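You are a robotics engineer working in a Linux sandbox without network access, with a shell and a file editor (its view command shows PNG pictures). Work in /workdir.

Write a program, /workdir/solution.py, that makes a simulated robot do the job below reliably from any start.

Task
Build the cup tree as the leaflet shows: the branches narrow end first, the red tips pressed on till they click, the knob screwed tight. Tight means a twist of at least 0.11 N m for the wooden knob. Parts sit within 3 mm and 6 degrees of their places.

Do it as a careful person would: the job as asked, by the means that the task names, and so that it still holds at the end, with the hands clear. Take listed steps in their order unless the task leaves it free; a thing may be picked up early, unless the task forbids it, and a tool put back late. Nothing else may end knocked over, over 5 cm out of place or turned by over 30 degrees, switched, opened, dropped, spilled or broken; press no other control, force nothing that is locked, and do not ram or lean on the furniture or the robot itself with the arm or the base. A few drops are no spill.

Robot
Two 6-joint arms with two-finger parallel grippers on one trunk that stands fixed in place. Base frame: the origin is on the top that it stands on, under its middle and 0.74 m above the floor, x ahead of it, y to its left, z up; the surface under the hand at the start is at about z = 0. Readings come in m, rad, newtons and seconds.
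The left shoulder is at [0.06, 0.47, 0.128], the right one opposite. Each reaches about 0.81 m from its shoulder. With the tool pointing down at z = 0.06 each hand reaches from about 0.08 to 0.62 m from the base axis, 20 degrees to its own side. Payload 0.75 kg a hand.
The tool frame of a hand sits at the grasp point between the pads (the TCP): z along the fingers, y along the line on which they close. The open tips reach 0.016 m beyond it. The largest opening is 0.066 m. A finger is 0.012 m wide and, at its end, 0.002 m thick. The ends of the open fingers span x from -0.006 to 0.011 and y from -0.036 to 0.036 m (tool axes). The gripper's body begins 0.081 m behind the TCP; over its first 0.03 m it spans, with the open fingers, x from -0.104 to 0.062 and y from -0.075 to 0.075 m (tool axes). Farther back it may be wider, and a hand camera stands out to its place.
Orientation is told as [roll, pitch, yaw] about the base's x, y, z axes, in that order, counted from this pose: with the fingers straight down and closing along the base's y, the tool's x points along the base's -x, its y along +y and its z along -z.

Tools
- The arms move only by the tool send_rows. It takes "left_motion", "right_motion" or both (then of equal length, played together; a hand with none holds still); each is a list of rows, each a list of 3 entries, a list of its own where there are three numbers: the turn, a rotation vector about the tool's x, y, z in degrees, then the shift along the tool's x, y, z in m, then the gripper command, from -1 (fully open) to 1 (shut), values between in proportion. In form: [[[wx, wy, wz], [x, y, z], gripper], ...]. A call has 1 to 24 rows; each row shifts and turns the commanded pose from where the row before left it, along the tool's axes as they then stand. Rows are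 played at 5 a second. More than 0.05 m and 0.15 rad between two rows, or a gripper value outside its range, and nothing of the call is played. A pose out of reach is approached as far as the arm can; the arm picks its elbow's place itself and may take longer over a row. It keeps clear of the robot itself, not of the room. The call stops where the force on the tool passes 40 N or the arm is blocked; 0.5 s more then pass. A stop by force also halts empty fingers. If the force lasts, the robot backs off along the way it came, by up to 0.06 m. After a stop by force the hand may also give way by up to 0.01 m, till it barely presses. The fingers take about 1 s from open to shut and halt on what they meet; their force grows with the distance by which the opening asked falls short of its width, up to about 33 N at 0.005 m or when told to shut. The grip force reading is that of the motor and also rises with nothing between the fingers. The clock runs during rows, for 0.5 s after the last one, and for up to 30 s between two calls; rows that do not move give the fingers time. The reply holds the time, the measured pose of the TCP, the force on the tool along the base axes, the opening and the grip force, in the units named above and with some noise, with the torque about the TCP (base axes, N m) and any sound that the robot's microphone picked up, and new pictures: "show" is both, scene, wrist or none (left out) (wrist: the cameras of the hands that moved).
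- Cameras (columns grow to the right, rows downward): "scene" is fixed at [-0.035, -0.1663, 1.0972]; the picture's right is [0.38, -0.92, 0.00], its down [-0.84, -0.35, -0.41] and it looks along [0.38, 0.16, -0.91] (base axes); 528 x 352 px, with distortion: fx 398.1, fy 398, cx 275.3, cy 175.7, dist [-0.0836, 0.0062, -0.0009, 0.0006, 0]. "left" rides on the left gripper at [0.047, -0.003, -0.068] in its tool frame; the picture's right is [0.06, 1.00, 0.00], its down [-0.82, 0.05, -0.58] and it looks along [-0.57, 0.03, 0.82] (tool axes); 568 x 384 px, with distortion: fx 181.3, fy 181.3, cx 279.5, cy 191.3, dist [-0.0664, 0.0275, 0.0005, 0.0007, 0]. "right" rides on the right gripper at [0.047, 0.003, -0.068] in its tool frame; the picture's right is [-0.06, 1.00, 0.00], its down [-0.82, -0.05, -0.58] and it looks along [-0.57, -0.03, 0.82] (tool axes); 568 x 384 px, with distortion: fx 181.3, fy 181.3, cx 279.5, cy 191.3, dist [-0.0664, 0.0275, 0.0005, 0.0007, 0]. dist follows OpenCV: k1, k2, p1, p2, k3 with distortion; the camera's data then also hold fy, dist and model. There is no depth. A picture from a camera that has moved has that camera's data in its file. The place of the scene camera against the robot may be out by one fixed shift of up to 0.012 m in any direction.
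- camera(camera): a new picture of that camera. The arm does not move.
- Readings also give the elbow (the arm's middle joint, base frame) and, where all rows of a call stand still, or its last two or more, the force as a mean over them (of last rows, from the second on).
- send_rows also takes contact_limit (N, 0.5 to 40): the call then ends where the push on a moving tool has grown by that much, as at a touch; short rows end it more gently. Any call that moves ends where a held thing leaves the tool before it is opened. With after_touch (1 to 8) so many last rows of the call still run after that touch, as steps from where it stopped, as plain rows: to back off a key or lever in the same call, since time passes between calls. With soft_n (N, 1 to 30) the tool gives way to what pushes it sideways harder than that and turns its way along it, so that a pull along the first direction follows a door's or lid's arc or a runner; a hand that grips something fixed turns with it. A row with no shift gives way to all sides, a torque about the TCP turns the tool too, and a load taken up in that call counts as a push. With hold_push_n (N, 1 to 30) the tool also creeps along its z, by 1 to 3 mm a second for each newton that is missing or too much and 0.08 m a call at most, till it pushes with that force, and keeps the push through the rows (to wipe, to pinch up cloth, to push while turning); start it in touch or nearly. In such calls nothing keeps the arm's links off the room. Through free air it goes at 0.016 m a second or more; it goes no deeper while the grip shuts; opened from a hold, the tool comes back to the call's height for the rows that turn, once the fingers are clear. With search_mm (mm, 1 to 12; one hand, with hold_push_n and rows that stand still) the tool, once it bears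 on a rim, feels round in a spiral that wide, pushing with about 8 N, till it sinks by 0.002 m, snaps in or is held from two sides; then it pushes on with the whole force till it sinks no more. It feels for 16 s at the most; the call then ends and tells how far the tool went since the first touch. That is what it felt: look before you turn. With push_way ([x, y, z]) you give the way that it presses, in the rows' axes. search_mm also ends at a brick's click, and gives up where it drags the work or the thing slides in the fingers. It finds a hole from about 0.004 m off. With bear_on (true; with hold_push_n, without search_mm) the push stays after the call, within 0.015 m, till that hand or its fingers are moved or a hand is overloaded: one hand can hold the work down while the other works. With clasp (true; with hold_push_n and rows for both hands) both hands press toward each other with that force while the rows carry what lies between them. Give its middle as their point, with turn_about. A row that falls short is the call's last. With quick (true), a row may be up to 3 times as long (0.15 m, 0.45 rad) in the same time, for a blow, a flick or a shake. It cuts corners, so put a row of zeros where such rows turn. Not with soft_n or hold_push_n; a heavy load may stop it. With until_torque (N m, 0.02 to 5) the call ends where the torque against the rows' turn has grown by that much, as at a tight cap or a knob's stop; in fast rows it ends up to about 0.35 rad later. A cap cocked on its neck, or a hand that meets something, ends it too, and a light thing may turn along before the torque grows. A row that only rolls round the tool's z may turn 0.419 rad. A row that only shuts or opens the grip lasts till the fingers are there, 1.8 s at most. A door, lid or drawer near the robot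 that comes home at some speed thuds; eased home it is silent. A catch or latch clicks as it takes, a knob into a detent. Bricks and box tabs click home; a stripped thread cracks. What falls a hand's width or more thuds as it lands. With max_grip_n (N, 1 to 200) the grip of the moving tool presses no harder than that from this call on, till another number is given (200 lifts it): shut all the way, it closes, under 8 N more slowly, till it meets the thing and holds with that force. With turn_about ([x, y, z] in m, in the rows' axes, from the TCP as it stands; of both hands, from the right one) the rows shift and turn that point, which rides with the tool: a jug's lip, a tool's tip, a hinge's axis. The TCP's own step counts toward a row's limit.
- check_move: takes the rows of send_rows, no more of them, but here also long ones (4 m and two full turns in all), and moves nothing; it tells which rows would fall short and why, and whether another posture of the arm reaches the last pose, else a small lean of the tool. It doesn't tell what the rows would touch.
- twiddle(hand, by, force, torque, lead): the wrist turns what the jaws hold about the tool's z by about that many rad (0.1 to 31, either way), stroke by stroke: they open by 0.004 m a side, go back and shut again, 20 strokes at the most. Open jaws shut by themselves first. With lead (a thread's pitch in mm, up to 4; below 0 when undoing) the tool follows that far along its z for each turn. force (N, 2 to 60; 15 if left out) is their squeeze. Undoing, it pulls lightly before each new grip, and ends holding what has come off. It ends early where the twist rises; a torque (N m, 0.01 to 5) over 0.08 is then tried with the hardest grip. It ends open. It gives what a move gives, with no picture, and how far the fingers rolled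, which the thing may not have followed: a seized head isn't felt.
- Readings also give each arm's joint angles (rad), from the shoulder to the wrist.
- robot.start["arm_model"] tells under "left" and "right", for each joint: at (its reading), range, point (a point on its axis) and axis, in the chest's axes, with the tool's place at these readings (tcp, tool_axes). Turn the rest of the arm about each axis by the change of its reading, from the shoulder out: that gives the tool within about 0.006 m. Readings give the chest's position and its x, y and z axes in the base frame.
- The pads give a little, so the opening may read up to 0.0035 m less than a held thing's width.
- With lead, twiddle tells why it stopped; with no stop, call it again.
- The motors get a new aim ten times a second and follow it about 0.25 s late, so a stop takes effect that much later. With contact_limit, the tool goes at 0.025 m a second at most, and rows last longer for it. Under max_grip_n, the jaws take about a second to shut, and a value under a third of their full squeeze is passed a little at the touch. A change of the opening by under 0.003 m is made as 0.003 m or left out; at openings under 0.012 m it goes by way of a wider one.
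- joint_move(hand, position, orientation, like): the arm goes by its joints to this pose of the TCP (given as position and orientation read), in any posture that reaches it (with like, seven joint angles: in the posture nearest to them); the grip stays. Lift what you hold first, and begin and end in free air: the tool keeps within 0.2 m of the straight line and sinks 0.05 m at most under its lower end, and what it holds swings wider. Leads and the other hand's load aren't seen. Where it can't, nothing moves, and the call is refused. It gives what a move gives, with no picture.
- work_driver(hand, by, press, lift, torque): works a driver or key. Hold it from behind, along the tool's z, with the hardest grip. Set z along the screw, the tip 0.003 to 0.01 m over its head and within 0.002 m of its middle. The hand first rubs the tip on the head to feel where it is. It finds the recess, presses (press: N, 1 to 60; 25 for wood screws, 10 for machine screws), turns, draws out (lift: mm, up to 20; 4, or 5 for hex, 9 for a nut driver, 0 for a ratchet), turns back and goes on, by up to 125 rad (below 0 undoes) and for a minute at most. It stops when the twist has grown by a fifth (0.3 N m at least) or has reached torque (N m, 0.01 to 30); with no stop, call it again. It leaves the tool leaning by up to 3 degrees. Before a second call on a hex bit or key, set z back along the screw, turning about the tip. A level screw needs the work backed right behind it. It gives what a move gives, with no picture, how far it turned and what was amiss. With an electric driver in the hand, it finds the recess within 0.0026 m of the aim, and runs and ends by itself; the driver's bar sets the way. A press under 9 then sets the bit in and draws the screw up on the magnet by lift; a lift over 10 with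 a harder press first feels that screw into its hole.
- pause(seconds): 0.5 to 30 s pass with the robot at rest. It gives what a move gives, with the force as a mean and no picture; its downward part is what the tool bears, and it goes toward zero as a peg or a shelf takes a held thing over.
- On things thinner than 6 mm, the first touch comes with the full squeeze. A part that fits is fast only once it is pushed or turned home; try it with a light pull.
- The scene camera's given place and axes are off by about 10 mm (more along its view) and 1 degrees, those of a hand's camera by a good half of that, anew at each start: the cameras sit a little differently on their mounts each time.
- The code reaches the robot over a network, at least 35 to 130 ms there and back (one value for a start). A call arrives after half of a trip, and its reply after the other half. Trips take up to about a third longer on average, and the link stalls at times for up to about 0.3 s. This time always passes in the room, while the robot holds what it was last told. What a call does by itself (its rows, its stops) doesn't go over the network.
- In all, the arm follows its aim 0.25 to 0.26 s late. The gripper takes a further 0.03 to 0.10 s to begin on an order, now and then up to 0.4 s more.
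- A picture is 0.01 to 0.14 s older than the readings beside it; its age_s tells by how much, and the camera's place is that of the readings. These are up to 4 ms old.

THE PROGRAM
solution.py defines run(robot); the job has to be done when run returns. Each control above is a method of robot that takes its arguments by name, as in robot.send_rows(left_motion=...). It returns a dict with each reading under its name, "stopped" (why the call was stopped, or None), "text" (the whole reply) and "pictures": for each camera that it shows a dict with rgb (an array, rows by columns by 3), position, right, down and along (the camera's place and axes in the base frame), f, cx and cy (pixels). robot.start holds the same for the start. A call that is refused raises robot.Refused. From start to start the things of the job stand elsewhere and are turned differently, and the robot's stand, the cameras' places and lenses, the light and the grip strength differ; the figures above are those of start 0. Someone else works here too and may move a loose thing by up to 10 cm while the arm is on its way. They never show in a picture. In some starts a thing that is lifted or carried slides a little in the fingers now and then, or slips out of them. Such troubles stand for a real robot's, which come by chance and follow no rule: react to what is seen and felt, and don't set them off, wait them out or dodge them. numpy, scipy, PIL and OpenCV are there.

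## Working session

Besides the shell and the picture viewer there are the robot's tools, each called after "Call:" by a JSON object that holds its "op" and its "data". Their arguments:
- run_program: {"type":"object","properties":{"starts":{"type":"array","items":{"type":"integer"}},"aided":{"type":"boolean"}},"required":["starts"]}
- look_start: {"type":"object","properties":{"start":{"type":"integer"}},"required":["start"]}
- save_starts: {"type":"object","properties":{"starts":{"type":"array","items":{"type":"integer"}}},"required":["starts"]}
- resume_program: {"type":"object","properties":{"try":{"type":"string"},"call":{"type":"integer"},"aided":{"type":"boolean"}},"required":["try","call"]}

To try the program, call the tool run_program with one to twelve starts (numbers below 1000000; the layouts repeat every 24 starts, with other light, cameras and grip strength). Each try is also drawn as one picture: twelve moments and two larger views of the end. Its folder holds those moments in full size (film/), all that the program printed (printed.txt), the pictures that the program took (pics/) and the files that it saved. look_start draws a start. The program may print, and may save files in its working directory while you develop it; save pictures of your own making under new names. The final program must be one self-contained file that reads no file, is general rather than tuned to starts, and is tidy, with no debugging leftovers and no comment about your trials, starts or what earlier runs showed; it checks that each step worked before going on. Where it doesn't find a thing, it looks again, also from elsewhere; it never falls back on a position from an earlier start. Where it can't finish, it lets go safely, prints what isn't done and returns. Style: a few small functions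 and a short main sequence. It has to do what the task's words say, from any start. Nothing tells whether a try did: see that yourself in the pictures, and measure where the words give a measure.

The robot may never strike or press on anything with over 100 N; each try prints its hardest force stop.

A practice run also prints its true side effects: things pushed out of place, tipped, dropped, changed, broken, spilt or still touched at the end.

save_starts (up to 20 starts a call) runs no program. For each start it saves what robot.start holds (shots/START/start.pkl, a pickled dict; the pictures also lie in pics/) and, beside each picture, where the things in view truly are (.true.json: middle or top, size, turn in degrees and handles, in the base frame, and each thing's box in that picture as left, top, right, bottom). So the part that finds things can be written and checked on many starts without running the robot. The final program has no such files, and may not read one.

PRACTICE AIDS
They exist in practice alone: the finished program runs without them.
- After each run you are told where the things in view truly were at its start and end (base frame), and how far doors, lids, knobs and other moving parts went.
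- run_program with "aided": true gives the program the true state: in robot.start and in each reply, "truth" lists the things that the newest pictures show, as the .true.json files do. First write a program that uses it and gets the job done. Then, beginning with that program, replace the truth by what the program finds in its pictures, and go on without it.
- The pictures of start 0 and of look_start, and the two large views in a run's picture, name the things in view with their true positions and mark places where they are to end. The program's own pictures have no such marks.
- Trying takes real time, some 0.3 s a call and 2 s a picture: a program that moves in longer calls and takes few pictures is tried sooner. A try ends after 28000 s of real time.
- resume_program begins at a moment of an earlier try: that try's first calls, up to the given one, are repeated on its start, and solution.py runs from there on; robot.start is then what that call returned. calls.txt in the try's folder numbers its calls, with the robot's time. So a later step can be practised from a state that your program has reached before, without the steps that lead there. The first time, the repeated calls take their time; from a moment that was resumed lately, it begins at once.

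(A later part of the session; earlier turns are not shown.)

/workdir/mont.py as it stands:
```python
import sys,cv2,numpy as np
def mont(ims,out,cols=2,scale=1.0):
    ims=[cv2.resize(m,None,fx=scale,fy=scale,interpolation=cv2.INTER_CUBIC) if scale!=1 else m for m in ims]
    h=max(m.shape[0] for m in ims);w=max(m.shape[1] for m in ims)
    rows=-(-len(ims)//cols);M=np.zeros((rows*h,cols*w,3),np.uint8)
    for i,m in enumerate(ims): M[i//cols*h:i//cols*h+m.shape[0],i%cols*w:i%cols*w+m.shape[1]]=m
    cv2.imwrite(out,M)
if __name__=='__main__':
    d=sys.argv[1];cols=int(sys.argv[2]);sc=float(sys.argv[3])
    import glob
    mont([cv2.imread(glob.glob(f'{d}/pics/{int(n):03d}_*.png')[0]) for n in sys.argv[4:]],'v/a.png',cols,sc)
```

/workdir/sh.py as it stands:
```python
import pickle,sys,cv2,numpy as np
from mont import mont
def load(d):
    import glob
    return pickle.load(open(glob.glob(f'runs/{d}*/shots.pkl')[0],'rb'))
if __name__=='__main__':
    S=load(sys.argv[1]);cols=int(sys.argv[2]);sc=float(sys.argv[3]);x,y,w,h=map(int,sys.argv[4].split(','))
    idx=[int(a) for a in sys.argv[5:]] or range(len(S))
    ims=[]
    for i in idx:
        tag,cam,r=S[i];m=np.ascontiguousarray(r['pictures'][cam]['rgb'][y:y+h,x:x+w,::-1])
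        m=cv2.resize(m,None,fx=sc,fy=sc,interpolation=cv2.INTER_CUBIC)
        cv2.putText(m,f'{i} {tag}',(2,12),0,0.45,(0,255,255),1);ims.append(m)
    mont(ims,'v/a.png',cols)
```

```bash
cd /workdir && cat src/g_bench.py src/z_main.py
```

```text
# ----------------------------------------------------------------- the bench

HOME = np.array([0, -0.33, 1.59, 0, 1.9, 0])
ALL_THINGS = Block(Pose([0.5, 0, 0]), [1, 2, 0.54])
LOW_THINGS = Block(Pose([0.5, 0, 0]), [1, 2, 0.06])
BACK_OF_TABLE = 0.4
STAND_AREA, FALL_AREA = Chart((0.23, 0.1), 0.33, 0.005), Chart((0.3, 0.15), 0.4, 0.003)
SURVEY_POINTS = np.array([[0.44, 0.34, 0], [0.44, 0.1, 0], [0.46, -0.18, 0], [0.17, -0.03, 0], [0.17, 0.22, 0]])


class Bench:
    """The hands, and what is known of the things on the table and of the job's progress."""

    def __init__(self, robot):
        self.hand, self.helper = Hand(robot, "left"), Hand(robot, "right")
        self.stand = self.holder = self.first_steel = None
        self.leaflets, self.loose, self.tried = [], [], []
        self.branches, self.tips, self.knob = {}, {}, None
        self.clicked, self.awkward, self.tight, self.setbacks = set(), set(), False, 0

    @property
    def tree(self):
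        """The shape of the stand with what is on it, in the stand's frame."""
        parts = [*self.branches.values(), *self.tips.values(), self.knob]
        return STAND + [rod for part in parts if part for rod in part.rods]

    def tries_at(self, part):
        """How often a hand has already gone to where this loose part seems to be."""
        return sum(norm(part.middle - place) < 0.015 for place in self.tried)

    def missing(self, kind):
        """How many parts of this kind are not accounted for."""
        parts = [*self.branches.values(), *self.tips.values(), self.knob, self.hand.part, self.helper.part]
        parts += [part for part in self.loose if not self.tries_at(part)]
        return max((1 if kind is KNOB else 4) - sum(part.kind is kind for part in parts if part), 0)

    def surroundings(self, but=None):
        """All obstacles apart from the tree."""
        things = ROBOT + [Block(pose @ LEAFLET, LEAFLET_SIZE) for pose in self.leaflets]
        things += [Block(self.holder + HOLDER_SIZE * Z / 2, HOLDER_SIZE)] if self.holder else []
        return things + [rod for part in self.loose if part is not but for rod in part.rods]

    def obstacles(self, but=None):
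        return self.surroundings(but) + placed(self.tree, self.stand)

    def travel(self, hand, posture, obstacles=None):
        carried = hand.part.spheres if hand.part else ()
        space = Space(hand.arm, (obstacles or self.obstacles()) + [LOW_THINGS], hand.opening, carried)
        if not hand.follow(space.route(hand.aim, posture)):
            raise Trouble("the %s arm was stopped on its way" % hand.side)

    def fly(self, hand, posture):
        """Travel above all that may stand on the table, unless the way begins or ends lower."""
        low = self.stand and open_air(hand).clearance([hand.q, posture]).min() < 0
        self.travel(hand, posture, self.obstacles() if low else ROBOT + [ALL_THINGS])

    def park(self, hand):
        if norm(hand.q - HOME) > 0.1:
            self.fly(hand, HOME)


def open_air(hand):
    return Space(hand.arm, ROBOT + [ALL_THINGS], FULL_OPENING, hand.part.spheres if hand.part else ())


def overview(bench, hand, point, distance):
    """A picture of a point on the table, taken from above all things."""
    postures = vantages(hand, open_air(hand), point, distance)
    if not len(postures):
        return []
    bench.fly(hand, min(postures[:max(8, len(postures) // 2)], key=lambda q: abs(q[5])))
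    return [hand.look_past()]


def look_round(bench, hand, point, count, close=False):
    """Pictures of a point from postures that differ as much as they can."""
    space = Space(hand.arm, bench.obstacles() + [LOW_THINGS], FULL_OPENING) if close else open_air(hand)
    for distance in (0.13, 0.16, 0.21, 0.28, 0.34, 0.42)[0 if close else 3:]:
        postures = vantages(hand, space, point, distance)
        if len(postures) > 20:
            break
    chosen, views = [hand.q], []
    for _ in range(min(count, len(postures))):
        apart = np.linalg.norm((postures[:, None] - chosen) * [1, 1, 1, 1, 1, 0.4], axis=2).min(1)
        chosen.append(postures[np.argmax(apart)])
    chosen = chosen[1:]
    while chosen:
        bench.fly(hand, chosen.pop(np.argmin([norm((q - hand.q) * JOINT_WEIGHT) for q in chosen])))
        views.append(hand.look_past())
    return views


def survey(bench):
    """Look the table over and find all things. The first time, the stand serves to correct the arm."""
    hand = bench.hand
    bench.park(bench.helper)
    views = [view for point in SURVEY_POINTS for view in overview(bench, hand, point, 0.43)]
    rough = spot_stand(views, STAND_AREA) or bench.stand or Pose(SURVEY_POINTS.mean(0))
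    views += look_round(bench, hand, rough @ STAND_MIDDLE, 6)
    if hand.calibrated:
        bench.stand = locate_tree(bench, views, np.pi / 2)
        check_tree(bench, views)
    else:
        bench.stand = calibrate(hand, views, spot_stand(views, STAND_AREA) or rough)
    find_things(bench, views)
    if bench.missing(BRANCH) or bench.missing(TIP) or bench.missing(KNOB):
        further = SURVEY_POINTS + 0.1 * unit(SURVEY_POINTS - SURVEY_POINTS.mean(0) + RNG.normal(0, 0.1, (5, 3)) * [1, 1, 0])
        views += [view for point in further for view in overview(bench, hand, point, 0.36)]
        find_things(bench, views)
    if bench.first_steel is None:
        bench.first_steel = cv2.dilate(np.nan_to_num(steeliness(FALL_AREA.colours(views, 0.008))), np.ones((7, 7)))


def call_helper(bench):
    """Correct the right arm by the stand too, so that both arms agree on where things are."""
    helper, arm = bench.helper, bench.helper.arm
    seen = calibrate(helper, look_round(bench, helper, bench.stand @ STAND_MIDDLE, 9), bench.stand)
    twist = wrap(bench.stand.yaw - seen.yaw, np.pi)
    arm.offsets[0] += arm.mirror * twist
    arm.shoulder = arm.shoulder + bench.stand.p - seen.turned(about(2, twist), arm.shoulder).p
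    dbg('helper', deg(twist), mm(arm.shoulder))  #D


def fit_tree(bench, views, rough, doubt):
    """Fit the tree from a rough place, with a yaw within `doubt` of that known."""
    guess = Pose(rough.p, bench.stand.R)
    guess = Fit([(view, ROUND_STAND, ()) for view in views], guess, guess.p, freedom([0.01 * X, 0.01 * Y]), (16, 6)).pose
    guess = best_yaw(views, bench.tree[len(ROUND_STAND):], guess, np.arange(-doubt, doubt, 0.06))
    return Fit([(view, bench.tree, ()) for view in views], guess, guess.p, freedom([0.003 * X, 0.003 * Y], [0.05 * Z]), (6,))


def locate_tree(bench, views, doubt):
    """The stand's pose; it is sought where it should be and where the pictures show something like its foot."""
    places = [bench.stand] + [spot_stand(views, chart) for chart in (Chart(bench.stand.p, 0.15, 0.005), STAND_AREA)]
    fit = max((fit_tree(bench, views, place, doubt) for place in places if place), key=lambda fit: fit.match)
    dbg('locate', round(fit.match, 2), mm(fit.pose.p), deg(fit.pose.yaw))  #D
    if fit.match < 0.4:
        raise Trouble("the stand is not to be seen")
    return fit.pose


def fit_in_socket(sights, k):
    """Fit the branch in socket k, which has some play there, to (view, blockers) in the stand's frame."""
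    seat = BRANCH_SEATS[k]
    free = freedom([*0.0004 * np.eye(3), 0.002 * seat.z], [0.04 * seat.R[:, 0], 0.015 * seat.R[:, 1]])
    return Fit([(view, BRANCH.shape[1:], STAND + blockers) for view, blockers in sights], seat, seat @ (SOCKET_DEPTH / 2 * Z), free)


def shows_colour(views, likeness, point):
    """Whether most of the pictures have a colour at this point."""
    pixels = [(view, view.project(point[None, None])) for view in views]
    scores = [likeness(sample(tint(view), uv)).item() for view, uv in pixels if view.shows(uv[0])[0]]
    dbg('colour', np.round(np.sort(scores), 1))  #D
    return len(scores) > 0 and np.median(scores) > 0.4


def check_tree(bench, views):
    """Bring what is known of the tree up to date with the pictures."""
    local = [(view.moved_to(bench.stand.inv @ view.pose), []) for view in views]
    fits = [fit_in_socket(local, k) for k in range(4)]
    tips = [Part(TIP, fit.pose @ BRANCH_END @ Pose(-TIP_DEPTH * Z)) for fit in fits]
    dbg('tree', [round(float(fit.match), 2) for fit in fits])  #D
    bench.tips = {k: tip for k, tip in enumerate(tips)
                  if shows_colour(views, redness, bench.stand @ tip.middle) or k in bench.clicked and fits[k].match > 0.42}
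    bench.branches = {k: Part(BRANCH, fit.pose) for k, fit in enumerate(fits)
                      if k in bench.tips or fit.match > (0.35 if k in bench.branches else 0.42)}
    bench.clicked &= set(bench.tips)
    on_top = shows_colour(views, woodiness, bench.stand @ ((STUD_TOP + 0.012) * Z))
    bench.knob = (bench.knob or Part(KNOB, KNOB_STARTED)) if on_top else None
    bench.tight &= on_top


def on_table(views, kind, pose):
    """Fit a part's place on the table."""
    free = freedom([0.004 * X, 0.004 * Y], [0.05 * Z])
    return Fit([(view, kind.shape, ()) for view in views], pose, Part(kind, pose).middle, free, (5,))


def find_things(bench, views):
    bench.leaflets = [pose for pose in spot_leaflets(views, TABLE) if pose.p[0] > BACK_OF_TABLE]

    def in_the_open(pose):
        behind = [leaflet.inv @ pose.p for leaflet in bench.leaflets]
        return pose.p[0] > -0.03 and not any(x > 0 and abs(y) < 0.21 + 0.5 * x for x, y, _ in behind)

    holders = [pose for pose in spot_holders(views, TABLE) if in_the_open(pose)]
    row = [rod for slot in SLOTS for rod in placed(BRANCH.shape, slot)]
    known = [part.pose.p for part in bench.loose if part.standing and not part.doubtful and not bench.tries_at(part)]
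    bench.holder, bench.loose = (holders or [None])[0], []
    if bench.holder:
        rough = Fit([(view, row, ()) for view in views], bench.holder, bench.holder.p, freedom([0.002 * X, 0.002 * Y], [0.02 * Z]), (4,)).pose
        fits = sorted((on_table(views, BRANCH, rough @ slot) for slot in SLOTS), key=lambda fit: -fit.match)
        dbg('branches', [round(float(f.match), 2) for f in fits])  #D
        bench.loose += [Part(BRANCH, fit.pose) for fit in fits[:bench.missing(BRANCH)] if fit.match > 0.4]
    again = bench.first_steel is not None
    for kind, spot in ((TIP, spot_tips), (KNOB, spot_knobs)):
        poses = [on_table(views, kind, pose).pose for pose in spot(views, TABLE) if in_the_open(pose)]
        for pose in poses[:bench.missing(kind)]:
            bench.loose.append(Part(kind, pose, doubtful=again and all(norm(pose.p - place) > 0.007 for place in known)))
    if again and bench.missing(BRANCH):
        bars = [pose for pose in spot_bars(views, FALL_AREA, bench.first_steel) if in_the_open(pose)]
        fits = sorted((on_table(views, BRANCH, resting(BRANCH, pose.p, pose.yaw, LYING)) for pose in bars), key=lambda fit: -fit.match)
        dbg('bars', [(np.round(p.p[:2], 3).tolist(), round(float(p.score), 2)) for p in bars], [round(float(f.match), 2) for f in fits])  #D
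        bench.loose += [Part(BRANCH, fit.pose, doubtful=True) for fit in fits[:bench.missing(BRANCH)] if fit.match > 0.4]
    dbg('found', [(p.kind.name[:3], *np.round(p.pose.p[:2], 3).tolist()) for p in bench.loose], [np.round(p.p[:2], 2).tolist() for p in bench.leaflets])  #D


# ------------------------------------------------------------------- the job

ALL_SOCKETS, ROUNDS = set(range(4)), 16


def left_to_do(bench):
    jobs = [(4 - len(bench.branches), "%d of the branches not in"), (4 - len(bench.clicked), "%d of the red tips not pressed on")]
    return [words % count for count, words in jobs if count] + ["the knob not tight"] * (not bench.tight)


def build(bench):
    move_stand(bench, place_in_reach(bench))
    while len(bench.branches) < 4:
        fit_branch(bench, next_socket(bench, BRANCH, ALL_SOCKETS - set(bench.branches)))
    while len(bench.clicked) < 4:
        k = next_socket(bench, TIP, ALL_SOCKETS - bench.clicked)
        if k not in bench.tips:
            fit_tip(bench, k)
        if k not in bench.clicked:
            press_tip(bench, k)
    if not bench.knob:
        start_knob(bench)
    tighten_knob(bench)


def back_off(bench):
    """Draw the hands back from what they were working on, and up as far as that is plainly clear."""
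    for hand in (bench.hand, bench.helper):
        if bench.stand and open_air(hand).clearance(hand.q)[0] < 0:
            if not hand.part:
                hand.set_opening(min(hand.opening + 0.012, FULL_OPENING))
            space = Space(hand.arm, bench.obstacles(), hand.opening, hand.part.spheres if hand.part else ())
            least = min(space.clearance(hand.q)[0] - 0.002, ROOM)
            for way in (unit(Z - hand.pose.z), Z, Z, Z, Z, Z):
                postures = hand.arm.through(straight(hand.aimed, hand.aimed + 0.035 * way, 0.012))
                if hand.arm.ease(postures) > 0 and space.clearance(postures[-1])[0] > least:
                    hand.play(postures[1:])
                if open_air(hand).clearance(hand.q)[0] > 0:
                    break


def attempt(robot, step, *arguments):
    """Take a step. False if it met with trouble."""
    try:
        step(*arguments)
        return True
    except (Trouble, robot.Refused) as trouble:
        print("Trouble:", trouble)
        dbg("Trouble:", trouble)  #D
        return False


def run(robot):
    bench = Bench(robot)
    for _ in range(ROUNDS):
        surveyed = attempt(robot, survey, bench)
        if surveyed and not left_to_do(bench):
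            break
        if not (surveyed and attempt(robot, build, bench)):
            bench.setbacks += 1
            attempt(robot, back_off, bench)
    attempt(robot, put_away, bench)
    attempt(robot, bench.park, bench.hand)
    print("Not done: " + ", ".join(left_to_do(bench)) if left_to_do(bench) else "The cup tree is built.")
```

```bash
cd /workdir && cat src/e_hand.py src/f_plan.py
```

```text
# ------------------------------------------------------------------ the hand

FULL_OPENING = 0.066
ARM_ERRORS = np.repeat([0.006, 0.035, 0.002, 0.006], 3)
ARM_NOISE = np.diag(np.repeat([0.0005, 0.003], 3) ** 2)
JOINT_STIFFNESS = np.array([200, 200, 200, 40, 20, 20])
SHAKE, SWINGS = np.array([1, 1, -1, 1, 1, -1]), np.repeat([1.25, -1.15, 1, -0.8], 2)


def picture_pose(picture):
    axes = np.c_[picture["right"], picture["down"], picture["along"]]
    return Pose(picture["position"], Rotation.from_matrix(axes).as_matrix())


def straight(start, goal, step=0.02):
    """Poses on the straight way from start to goal, both included."""
    shift, angle = start.gap(goal)
    n = max(1, int(np.ceil(max(shift / step, angle / 0.1))))
    return [start.towards(goal, k / n) for k in range(n + 1)]


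class Hand:
    """One arm with its gripper and camera. `aim` is the posture it was last told, `q` the one it reads.
    A joint rests `sag` short of its aim, give or take the `band` within which its friction holds it."""

    def __init__(self, robot, side):
        self.robot, self.side = robot, side
        self.motors, self.arm = Linkage(side), Linkage(side)
        self.part, self.heard, self.calibrated = None, [], False
        self.read(robot.start)
        self.forget_aim()
        self.camera = self.pose.inv @ picture_pose(robot.start["pictures"][side])
        self.grip = float(1 - 2 * min(self.opening / FULL_OPENING, 1))

    @property
    def pose(self):
        return self.arm.tool(self.q)

    @property
    def aimed(self):
        return self.arm.tool(self.aim)

    @property
    def band(self):
        reach = norm((self.arm.links(self.q)[1] - self.arm.shoulder)[:2])
        return np.array([2.3, 4 + 24 * reach, 8.3, 3, 3.3, 3.8]) / 1000

    def read(self, reply):
        self.reply = reply
        self.q = np.delete(reply[self.side + "_joint angles"], 2)
        self.force = np.array(reply[self.side + "_force"])
        self.opening = reply[self.side + "_grip_width"]
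        self.heard += re.findall(r"\w+", str(reply.get("heard") or ""))
        return reply

    def forget_aim(self):
        self.aim, self.sag = self.q.copy(), np.zeros(6)

    def halt(self):
        """Make the pose that the arm reads the commanded one, as a stop does by itself."""
        self.forget_aim()
        if not self.reply["stopped"]:
            here = {name: self.reply[self.side + "_" + name] for name in ("position", "orientation")}
            with contextlib.suppress(self.robot.Refused):
                self.read(self.robot.joint_move(hand=self.side, like=self.reply[self.side + "_joint angles"], **here))
            self.forget_aim()

    def learn_sag(self, moved, steps):
        """Update `sag` from how far the joints have moved in free air and the steps that they were told."""
        lag, band, side = self.aim - self.q, self.band, np.sign(moved)
        for step in steps:
            side = np.clip(side + step / band, -1, 1)
        trust = np.interp(abs(moved), [0.0015, 0.003, 0.03], [0, 0.5, 1])
        self.sag = np.clip(self.sag + trust * (lag - band * side - self.sag), lag - band, lag + band)

    def play(self, postures, touching=False, **options):
        """Send one row for each posture. False if the arm stopped or fell short."""
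        for first in range(0, len(postures), 24):
            aims, before = [self.aim, *postures[first:first + 24]], self.q
            poses = [self.motors.tool(q) for q in aims]
            steps = [a.inv @ b for a, b in zip(poses, poses[1:])]
            rows = [[np.degrees(rotvec(step.R)).tolist(), step.p.tolist(), self.grip] for step in steps]
            reply = self.read(self.robot.send_rows(**{self.side + "_motion": rows}, **options))
            if self.part and self.opening < self.part.kind.width - 0.004:
                name, self.part = self.part.kind.name, None
                self.halt()
                raise Trouble("the %s slipped out of the fingers" % name)
            if reply["stopped"] or "out of reach" in reply["text"]:
                self.halt()
                return False
            self.aim = aims[-1]
            if not touching:
                self.learn_sag(self.q - before, np.diff(aims, axis=0))
        return True

    def follow(self, corners, **options):
        """Go through these postures, along straight lines in joint space."""
        postures = []
        for a, b in zip([self.aim] + list(corners), corners):
            for n in itertools.count(1):
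                line = np.linspace(a, b, n + 1)
                poses = [self.motors.tool(q) for q in line]
                if (np.max([p.gap(q) for p, q in zip(poses, poses[1:])], 0) < [0.04, 0.135]).all():
                    break
            postures += list(line[1:])
        return self.play(postures, **options)

    def slide(self, goal, step=0.02, **options):
        """Move the commanded pose straight to the goal."""
        postures = self.arm.through(straight(self.aimed, goal, step))
        if self.arm.ease(postures) < -0.06:
            raise Trouble("the %s hand cannot go that way" % self.side)
        return self.play(postures[1:], **options)

    def shift(self, by, step=0.02, **options):
        return self.slide(self.aimed + by, step, **options)

    def roll(self, to, step, **options):
        """Turn only the wrist's last joint."""
        count = int(np.ceil(abs(to - self.aim[5]) / step - 1e-6))
        return self.play([np.r_[self.aim[:5], q] for q in np.linspace(self.aim[5], to, count + 1)[1:]], **options)

    def posture_for(self, goal):
        posture = self.arm.joints(goal)
        if posture is None:
            raise Trouble("the %s hand cannot reach that far" % self.side)
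        return posture

    def steer(self, goal, step=0.015, **options):
        """Move the measured pose straight to the goal, allowing for the joints' sag and friction."""
        wanted = self.posture_for(goal)
        way = np.where(abs(wanted - self.q) > 0.0011, np.sign(wanted - self.q), 0)
        return self.slide(self.arm.tool(wanted + self.sag + self.band * way), step, **options)

    def loosely(self, postures, **options):
        """Play these postures with the joints shaken loose, so that the hand yields to what it touches."""
        shares = np.resize(SWINGS, len(postures)) * (np.arange(len(postures)) < len(postures) - 1)
        return self.follow(postures + self.sag + np.outer(shares, self.band * SHAKE), touching=True, **options)

    def nudge(self, goal, lead=0.0):
        """A small step in touch with something; the aim may lead it, to push."""
        return self.loosely(np.tile(self.posture_for(goal) + lead, (len(SWINGS) + 1, 1)))

    def give(self, point, force):
        """How far the aim has to lead the posture for this force at a point that rides with the tool."""
        return self.arm.torques(self.q, point, force) / JOINT_STIFFNESS

    def creep(self, goal, way, point):
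        """Nudge along a way through the last bit of free air, learning where the loosened joints come to rest."""
        self.settle(goal + -0.006 * way, point, 0.0015, 3)
        for gap in (0.004, 0.002, 0, 0, 0, 0):
            self.nudge(goal + -gap * way)
            short = (goal @ point - self.pose @ point) @ way
            target = goal + -(gap or short) * way
            if gap == 0 and norm(self.pose @ point - target @ point) < 0.0008:
                break
            self.sag = self.sag + 0.7 * (self.posture_for(target) - self.q)

    def feed(self, start, way, most, patience, gone=0.0):
        """Nudge on along a way from the start, until the hand has gone this far or trails its aim by more
        than `patience`. Returns how far it has gone."""
        asked = gone
        while gone < most and asked - gone < patience:
            asked += 0.003 if patience - (asked - gone) > 0.0045 else 0.002
            going = self.nudge(start + asked * way)
            gone = (self.pose @ PAD - start @ PAD) @ way
            dbg('  feed', mm(asked), mm(gone), mm((self.pose @ self.part.pose.p - start @ self.part.pose.p) @ (start.R @ self.part.pose.R)) if self.part else '', np.round(self.force @ start.R, 1))  #D
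            if not going:
                break
        return gone

    def settle(self, goal, point=PAD, within=0.0008, tries=6):
        """Steer until a point that rides with the tool is where the goal puts it."""
        for _ in range(tries):
            if norm(self.pose @ point - goal @ point) < within and self.pose.gap(goal)[1] < 0.012:
                break
            if not self.steer(goal):
                raise Trouble("the %s hand was stopped" % self.side)

    def set_opening(self, width, **options):
        self.grip = float(np.clip(1 - 2 * width / FULL_OPENING, -1, 1))
        self.play([self.aim], **options)

    def look(self):
        """A new picture from the hand's camera."""
        picture = self.robot.camera(camera=self.side)["pictures"][self.side]
        view = View(picture, self.pose @ self.camera)
        view.tool, view.q, view.opening = self.pose, self.q, self.opening
        blank_fingers(view)
        return view

    def look_past(self):
        """A new picture, with the held part left out."""
        view = self.look()
        for *middle, radius in self.part.spheres if self.part else ():
            size = 1.5 * view.focus[0] * radius / norm(self.camera.inv @ middle)
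            cv2.circle(view.blind, np.round(view.project(view.tool @ middle)).astype(int).tolist(), int(size) + 3, 1, -1)
        return view

    def calibrate_camera(self, views):
        """Find the camera's true place on the hand from the fingers in its pictures."""
        sights = []
        for view in views:
            local = view.moved_to(self.camera)
            local.blind = 0 * view.blind
            sights.append((local, finger_shape(view.opening), ()))
        free = freedom((self.camera.R * [0.0035, 0.0035, 0.007]).T, 0.006 * np.eye(3))
        fit = Fit(sights, Pose(), self.camera.p, free, search=(45, 18, 7))
        if fit.match > 0.55:
            self.camera = fit.pose.inv @ self.camera
        return fit

    def calibrate_arm(self, sightings, stand):
        """Fit the arm's errors to sightings of the stand: (posture, stand in the tool's frame, spread).
        Returns the stand's pose."""
        def errors(x):
            e = x[:12] * ARM_ERRORS
            self.arm.offsets, self.arm.bias = e[:6], Pose(e[6:9], turn(e[9:]))
            upright = Pose(stand.p + 0.03 * np.r_[x[12:14], 0], stand.R @ about(2, 0.2 * x[14]))
            rows = [x]
            for q, seen, spread in sightings:
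                found = self.arm.tool(q) @ seen
                miss = np.r_[found @ STAND_MIDDLE - upright @ STAND_MIDDLE, rotvec(found.R @ upright.R.T)]
                rows.append(np.linalg.solve(np.linalg.cholesky(spread + ARM_NOISE), miss))
            return np.concatenate(rows), upright
        return errors(least_squares(lambda x: errors(x)[0], np.zeros(15), loss="soft_l1", f_scale=2).x)[1]


# ------------------------------------------------------------- finding a way

# Spheres (x, y, z, radius) that cover the gripper's body with a little to spare, and those of one finger.
BODY_SPHERES = np.array(
    [(x, y, -0.103, 0.029) for x in (-0.035, 0, 0.036) for y in (-0.053, -0.018, 0.018, 0.053)]
    + [(x, y, z, 0.032) for x in (-0.08, -0.055) for y in (-0.02, 0, 0.02) for z in (-0.106, -0.135, -0.16)]
    + [(0.045, 0, -0.085, 0.025), (0, 0, -0.145, 0.058), (0, 0, -0.2, 0.052)])
FINGER_SPHERES = np.array([(0.0015, 0.002, 0.013, 0.004), (0.0065, 0.002, 0.013, 0.004), (0.003, 0.004, 0.005, 0.007),
                           (0.002, 0.005, -0.005, 0.01), (0, 0.007, -0.018, 0.014), (-0.002, 0.01, -0.037, 0.02),
                           (-0.002, 0.012, -0.06, 0.026)])
JOINT_WEIGHT = np.array([0.45, 0.45, 0.35, 0.16, 0.2, 0.1])
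ROOM = 0.022


class Space:
    """The room that one arm has among obstacles, with this opening and what the hand holds."""

    def __init__(self, arm, obstacles, opening, carried=()):
        self.arm, self.obstacles = arm, obstacles
        fingers = [(FINGER_SPHERES + [0, opening / 2, 0, 0]) * [1, side, 1, 1] for side in (-1, 1)]
        self.spheres = np.vstack([BODY_SPHERES, *fingers, *carried])

    def clearance(self, postures):
        """The least distance to the table or an obstacle for each posture."""
        elbow, wrist, p, R = self.arm.links(np.atleast_2d(postures))
        links = [elbow + (wrist - elbow) * t for t in np.arange(0, 0.95, 0.1)]
        centres = np.concatenate([p[:, None] + self.spheres[:, :3] @ R.transpose(0, 2, 1), np.stack(links, 1)], 1)
        radii = np.r_[self.spheres[:, 3], [0.053] * len(links)]
        gaps = [centres[..., 2]] + [thing.distance(centres) for thing in self.obstacles]
        return (np.min(gaps, 0) - radii).min(1)

    def room(self, poses):
        """Postures for a run of poses and the least clearance on it; -1 where the arm is not at ease."""
        postures = self.arm.through(poses)
        return postures, self.clearance(postures).min() if self.arm.ease(postures) > 0.04 else -1

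    def route(self, start, goal):
        """The corners of a short clear way between two postures."""
        ends = np.array([start, goal])
        slack = np.minimum(self.clearance(ends) - 0.002, ROOM)

        def clear(a, b):
            line = np.linspace(a, b, 2 + int(norm((b - a) * JOINT_WEIGHT) / 0.01))
            from_ends = np.linalg.norm((line[:, None] - ends) * JOINT_WEIGHT, axis=2)
            needed = np.minimum((slack + 0.15 * from_ends).min(1), ROOM)
            return self.arm.ease(line) > min(self.arm.ease(ends), 0.03) - 0.02 and (self.clearance(line) > needed).all()

        if clear(start, goal):
            return [goal]
        for spread in (0.25, 0.5, 0.8) * 3:
            nodes = np.vstack([ends, self._waypoints(ends, spread)])
            length = np.linalg.norm((nodes[:, None] - nodes) * JOINT_WEIGHT, axis=2) + 0.02
            checked = set()
            for _ in range(150):
                way, before = [1], dijkstra(length, indices=0, return_predecessors=True)[1]
                while way[0] > 0:
                    way.insert(0, before[way[0]])
                if way[0] < 0:
                    break
                for i, j in zip(way, way[1:]):
                    if (i, j) not in checked and not clear(nodes[i], nodes[j]):
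                        length[i, j] = length[j, i] = 0
                        break
                    checked.add((i, j))
                else:
                    return list(nodes[way[1:]])
        raise Trouble("no clear way for the arm")

    def _waypoints(self, ends, spread):
        backed = [self.arm.joints(pose + far * unit(way)) for pose in map(self.arm.tool, ends)
                  for way in (Z, -pose.z, *RNG.normal(0.5 * Z, 1, (3, 3))) for far in (0.03, 0.07, 0.13)]
        raised = [np.r_[end[0], end[1] - up, end[2] - bend, end[3:]] for end in ends for up in (0.2, 0.45) for bend in (0, 0.3)]
        between = ends[0] + RNG.random((80, 1)) * (ends[1] - ends[0]) + spread * RNG.normal(size=(80, 6))
        nodes = np.array([q for q in raised + backed + list(between) if self.arm.ease(q) > 0.03] + [ends[0]])
        return nodes[self.clearance(nodes) > ROOM / 2][:65]


def viewpoint(hand, target, distance, side, tilt, roll=0.0):
    """A tool pose whose camera has the target in the part of its picture that the fingers leave free."""
    R = about(2, side) @ about(1, tilt + np.pi) @ about(2, roll - np.pi / 2)
    return Pose(target - distance * R[:, 2], R @ about(0, -0.4)) @ hand.camera.inv


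def vantages(hand, space, target, distance, most_tilt=0.9):
    """Postures with a view of the target from about this distance, those from right above first."""
    tries = RNG.uniform([0.9 * distance, -np.pi, 0, -0.3], [1.25 * distance, np.pi, most_tilt, 0.3], (1500, 4))
    postures = [hand.arm.joints(viewpoint(hand, target, *t)) for t in tries[np.argsort(tries[:, 2])]]
    postures = np.array([q for q in postures if hand.arm.ease(q) > 0.1]).reshape(-1, 6)
    return postures[space.clearance(postures) > ROOM] if len(postures) else postures


Way = collections.namedtuple("Way", "merit spin tool postures roomy")


def best_way(space, target, hold, offsets, spins, liking=lambda tool, q: 0):
    """The best spin about the target's axis with which a tool that holds a part like this can bring it to
    each of these offsets from the target; None if there is none."""
    ways = []
    for spin in spins:
        tool = target.spun(spin) @ hold.inv
        postures, room = space.room([tool + offset for offset in offsets])
        if room > 0:
            ease = space.arm.ease(postures)
            merit = 100 * min(room, 0.012) + 4 * min(ease, 0.3) + liking(tool, postures[-1])
            ways.append(Way(merit, spin, tool, postures, room > 0.005 and ease > 0.15))
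    return max(ways, key=lambda way: way.merit, default=None)
```

```bash
cd /workdir && cat shn.py && sed -n 50,75p runs/051_start170/calls.txt | cut -c1-160; cat src/b_vision.py
```

```text
# shn.py RUN cols scale x,y,w,h call...   pictures by call number
import sys,cv2,numpy as np
from sh import load
from mont import mont
S={int(s[0].split('#')[1]):s for s in load(sys.argv[1])};cols=int(sys.argv[2]);sc=float(sys.argv[3]);x,y,w,h=map(int,sys.argv[4].split(','));ims=[]
for n in map(int,sys.argv[5:]):
    tag,cam,r=S[n];m=cv2.resize(np.ascontiguousarray(r['pictures'][cam]['rgb'][y:y+h,x:x+w,::-1]),None,fx=sc,fy=sc,interpolation=cv2.INTER_CUBIC)
    cv2.putText(m,tag,(2,12),0,0.45,(0,255,255),1);ims.append(m)
mont(ims,'v/a.png',cols)
50 74.9 s send_rows
51 75.0 s camera
52 77.6 s send_rows
53 77.7 s camera
54 79.0 s send_rows
55 79.1 s camera
56 81.3 s send_rows
57 81.3 s camera
58 83.9 s send_rows
59 84.0 s camera
60 85.5 s send_rows
61 85.6 s camera
62 86.8 s send_rows
63 86.8 s camera
64 97.6 s send_rows
65 97.7 s camera
66 98.7 s send_rows
67 98.8 s camera
68 99.6 s send_rows
69 102.0 s send_rows
70 104.3 s send_rows
71 106.7 s send_rows
72 109.1 s send_rows
73 111.5 s send_rows
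74 113.8 s send_rows
75 114.8 s send_rows


# ------------------------------------------------- pictures and edge fitting

class View:
    """A picture with its camera's pose; `blind` marks pixels to leave out."""

    def __init__(self, picture, pose):
        self.rgb = cv2.GaussianBlur(picture["rgb"].astype(np.float32), (0, 0), 0.5)
        self.pose = pose
        self.focus = np.array([picture["f"], picture.get("fy", picture["f"])])
        self.centre = np.array([picture["cx"], picture["cy"]])
        self.lens = np.array(picture.get("dist", np.zeros(5)), float)
        self.blind = np.zeros(self.rgb.shape[:2], np.uint8)

    def moved_to(self, pose):
        """The same picture with another camera pose."""
        other = copy.copy(self)
        other.pose = pose
        return other

    def _pixel(self, xy):
        k1, k2, p1, p2, k3 = self.lens[:5]
        x, y = xy[..., 0], xy[..., 1]
        r2 = np.minimum(x * x + y * y, 6.0)
        scale = 1 + r2 * (k1 + r2 * (k2 + r2 * k3))
        bent = np.stack([x * scale + 2 * p1 * x * y + p2 * (r2 + 2 * x * x),
                         y * scale + 2 * p2 * x * y + p1 * (r2 + 2 * y * y)], -1)
        return bent * self.focus + self.centre

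    def project(self, points):
        c = (np.asarray(points) - self.pose.p) @ self.pose.R
        return self._pixel(c[..., :2] / np.maximum(c[..., 2:], 1e-3))

    def ray(self, uv):
        xy = (np.asarray(uv, float) - self.centre) / self.focus
        for _ in range(20):
            xy = xy + 0.7 * (uv - self._pixel(xy)) / self.focus
        return unit(np.concatenate([xy, np.ones_like(xy[..., :1])], -1) @ self.pose.R.T)

    def at_height(self, uv, z):
        ray = self.ray(uv)
        return self.pose.p + ray * (z - self.pose.p[2]) / np.minimum(ray[..., 2:], -1e-3)

    def shows(self, uv):
        rows, columns = self.blind.shape
        u, v = np.round(np.clip(uv, -9, 9999)).astype(int).T
        inside = (u > 1) & (v > 1) & (u < columns - 2) & (v < rows - 2)
        return (inside & (self.blind[v * inside, u * inside] == 0)).T


def sample(image, uv):
    uv = uv.astype(np.float32)
    return cv2.remap(image, uv[..., 0], uv[..., 1], cv2.INTER_LINEAR, borderMode=cv2.BORDER_REPLICATE)


def beyond(excess):
    """Signed distance from a solid, given how far a point lies outside each pair of its faces."""
    return np.sqrt((np.maximum(excess, 0) ** 2).sum(-1)) + np.minimum(excess.max(-1), 0)


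class Block:
    """A box with its middle at `pose`."""

    def __init__(self, pose, size):
        self.pose, self.size = pose, np.array(size, float)

    def distance(self, points):
        return beyond(abs((points - self.pose.p) @ self.pose.R) - self.size / 2)


class Rod:
    """A solid cylinder from `start` to `end`. Its sides and the listed rings
    (place along it from 0 to 1, radius, shade) show as edges. A shade of +1 says
    that the outside is the brighter, 0 that it may be either."""

    def __init__(self, start, end, radius, shade=0, rings=(), step=0.003):
        self.start, self.end = np.array(start, float), np.array(end, float)
        self.radius, self.shade, self.rings, self.step = radius, shade, rings, step
        self.length, self.axis = norm(self.end - self.start), unit(self.end - self.start)

    def placed(self, pose):
        return Rod(pose @ self.start, pose @ self.end, self.radius, self.shade, self.rings, self.step)

    def distance(self, points):
        w = points - (self.start + self.end) / 2
        along = w @ self.axis
        across = np.sqrt(np.maximum((w * w).sum(-1) - along ** 2, 0))
        return beyond(np.stack([abs(along) - self.length / 2, across - self.radius], -1))

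    def edges(self, eye):
        """Rows of point, tangent, outward direction and shade, as seen from `eye`."""
        away = eye - self.start - self.axis * ((eye - self.start) @ self.axis)
        u = unit(away + 1e-9 * np.cross(self.axis, [0.6, 0.7, 0.2]))
        v = np.cross(self.axis, u)
        c = min(self.radius / max(norm(away), 1e-9), 1.0)
        n = int(self.length / self.step) if c < 1 else 0
        along = self.start + np.outer((np.arange(n) + 0.5) / max(n, 1), self.end - self.start)
        rows = [np.c_[along + self.radius * out, np.tile(np.r_[self.axis, out, self.shade], (n, 1))]
                for out in (c * u + s * np.sqrt(1 - c * c) * v for s in (1, -1))]
        for place, radius, shade in self.rings:
            n = int(np.clip(2800 * radius, 16, 90))
            t = np.arange(n)[:, None] * 2 * np.pi / n
            out = np.cos(t) * u + np.sin(t) * v
            middle = self.start + place * (self.end - self.start)
            rows.append(np.c_[middle + radius * out, np.cross(self.axis, out), out, np.full(n, shade)])
        return np.vstack(rows)

    def hides(self, points, eye, swell=-0.0003):
        w, d = points - self.start, eye - points
        wa, da = w @ self.axis, d @ self.axis + 1e-12
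        wp, dp = w - np.outer(wa, self.axis), d - np.outer(da, self.axis)
        a, b = (dp * dp).sum(1) + 1e-12, (wp * dp).sum(1)
        disc = b * b - a * ((wp * wp).sum(1) - (self.radius + swell) ** 2)
        root = np.sqrt(np.maximum(disc, 0))
        t0, t1 = (-swell - wa) / da, (self.length + swell - wa) / da
        enter = np.maximum(np.maximum((-b - root) / a, np.minimum(t0, t1)), 0)
        leave = np.minimum(np.minimum((-b + root) / a, np.maximum(t0, t1)), 1)
        return (disc > 0) & (leave > enter)


class Line:
    """A straight edge that hides nothing."""

    def __init__(self, start, end, outward, count, shade=1):
        t = np.linspace(0.08, 0.95, count)[:, None]
        self.rows = np.c_[start + t * (end - start), np.tile(np.r_[unit(end - start), outward, shade], (count, 1))]

    def edges(self, eye):
        return self.rows

    def hides(self, points, eye):
        return np.zeros(len(points), bool)


def outline(view, shape, pose, blockers=()):
    """The shape's visible edge points: place, pixel, outward normal in the picture, shade."""
    eye = pose.inv @ view.pose.p
    rows = np.vstack([part.edges(eye) for part in shape])
    rows = rows[~np.any([part.hides(rows[:, :3], eye) for part in shape], 0)]
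    points = pose @ rows[:, :3]
    uv = view.project(points)
    keep = view.shows(uv)
    for rod in blockers:
        keep &= ~rod.hides(points, view.pose.p, swell=0.0015)
    rows, points, uv = rows[keep], points[keep], uv[keep]
    normal = unit(view.project(points + 1e-4 * rows[:, 3:6] @ pose.R.T) - uv)[:, ::-1] * [1, -1]
    outward = view.project(points + 1e-4 * rows[:, 6:9] @ pose.R.T) - uv
    normal *= np.where((outward * normal).sum(1) < 0, -1, 1)[:, None]
    return points, uv, normal, rows[:, 9]


def contrast(view, uv, normal, shade, reach):
    """Edge strength (0 to 1) at half-pixel steps across each edge point."""
    across = np.arange(-reach - 1, reach + 1.01, 0.5)[None, :, None] * normal[:, None]
    tangent = normal[:, ::-1] * [-1, 1]
    line = sum(sample(view.rgb, (uv + s * tangent)[:, None] + across) for s in (-1, 0, 1)) / 3
    step = line[:, 4:] - line[:, :-4]
    level = cv2.blur(line.mean(2), (13, 1))[:, 2:-2] + 12
    strength = np.linalg.norm(step, axis=2) / level
    strength *= np.where(shade[:, None] * step.mean(2) < 0, 0.3, 1)
    return strength / (strength + 0.25)


def freedom(shifts=(), turns=()):
    """The motions a fit may use, each given as one standard deviation."""
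    return np.array([np.r_[s, 0, 0, 0] for s in shifts] + [np.r_[0, 0, 0, t] for t in turns]).T


class Fit:
    """Moves a guessed pose until the edges of a shape lie on edges of pictures.
    `sights` lists (view, shape, blockers); `free` comes from freedom()."""

    def __init__(self, sights, guess, pivot, free, search=(12, 5)):
        self.sights, self.guess, self.pivot, self.free = sights, guess, np.array(pivot, float), free
        self.x = np.zeros(free.shape[1])
        self.match, self.count = 0.0, 0
        for k, reach in enumerate(search):
            self._search(reach, reach / search[0])
        for blur in (1.8, 1.3, 1.0, 0.8, 0.7):
            self._refine(blur)
        self.pose = self._pose(self.x)

    def _pose(self, x):
        twist = self.free @ x
        return self.guess.turned(turn(twist[3:]), self.pivot) + twist[:3]

    def _measure(self, reach):
        pose = self._pose(self.x)
        pivot = self.pivot + (self.free @ self.x)[:3]
        slopes, strengths = [np.zeros((0, len(self.x)))], [np.zeros((0, 4 * reach + 1))]
        for view, shape, blockers in self.sights:
            points, uv, normal, shade = outline(view, shape, pose, blockers)
            if len(points):
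                moves = [t[:3] + np.cross(t[3:], points - pivot) for t in self.free.T]
                slopes.append(np.stack([((view.project(points + 0.01 * m) - uv) * normal).sum(1) * 100 for m in moves], 1))
                strengths.append(contrast(view, uv, normal, shade, reach))
        return np.vstack(slopes), np.vstack(strengths)

    def _search(self, reach, width):
        slope, strength = self._measure(reach)
        if len(slope) < 8:
            return
        strength = cv2.GaussianBlur(strength, (0, 0), sigmaX=reach / 5, sigmaY=0.01)
        strength[:, [0, -1]] = strength.mean(1, keepdims=True)
        tries = np.vstack([0 * self.x, RNG.normal(size=(500 * len(self.x), len(self.x))) * 1.2 * width])
        for _ in range(5):
            at = np.clip(np.round(2 * (tries @ slope.T + reach)).astype(int), 0, 4 * reach)
            score = 2 * strength[np.arange(len(slope)), at].sum(1) - 0.5 * ((tries + self.x) ** 2).sum(1)
            best = tries[np.argsort(-score)[:30]]
            mix = RNG.normal(size=(600, len(best))) / np.sqrt(len(best))
            tries = np.vstack([best, best[RNG.integers(10, size=600)] + 0.7 * mix @ (best - best.mean(0))])
        self.x = self.x + best[0]

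    def _refine(self, blur):
        slope, strength = self._measure(4)
        before, here, after = strength[:, :-2], strength[:, 1:-1], strength[:, 2:]
        peak = (here >= before) & (here > after)
        at = np.arange(-3.5, 3.6, 0.5) + peak * 0.25 * (before - after) / np.minimum(before - 2 * here + after, -1e-9)
        weight = peak * here ** 2 * np.exp(-0.5 * (at / blur) ** 2)
        total = weight.sum(1)
        offset, trust = (weight * at).sum(1) / (total + 1e-9), total / (total + 0.08)
        normal = slope.T @ (slope * trust[:, None]) + np.eye(len(self.x))
        self.x = self.x + np.linalg.solve(normal, slope.T @ (trust * offset) - self.x)
        self.spread = self.free @ np.linalg.inv(normal) @ self.free.T
        self.count, self.match = len(trust), trust.sum() / max(len(trust), 1)
```

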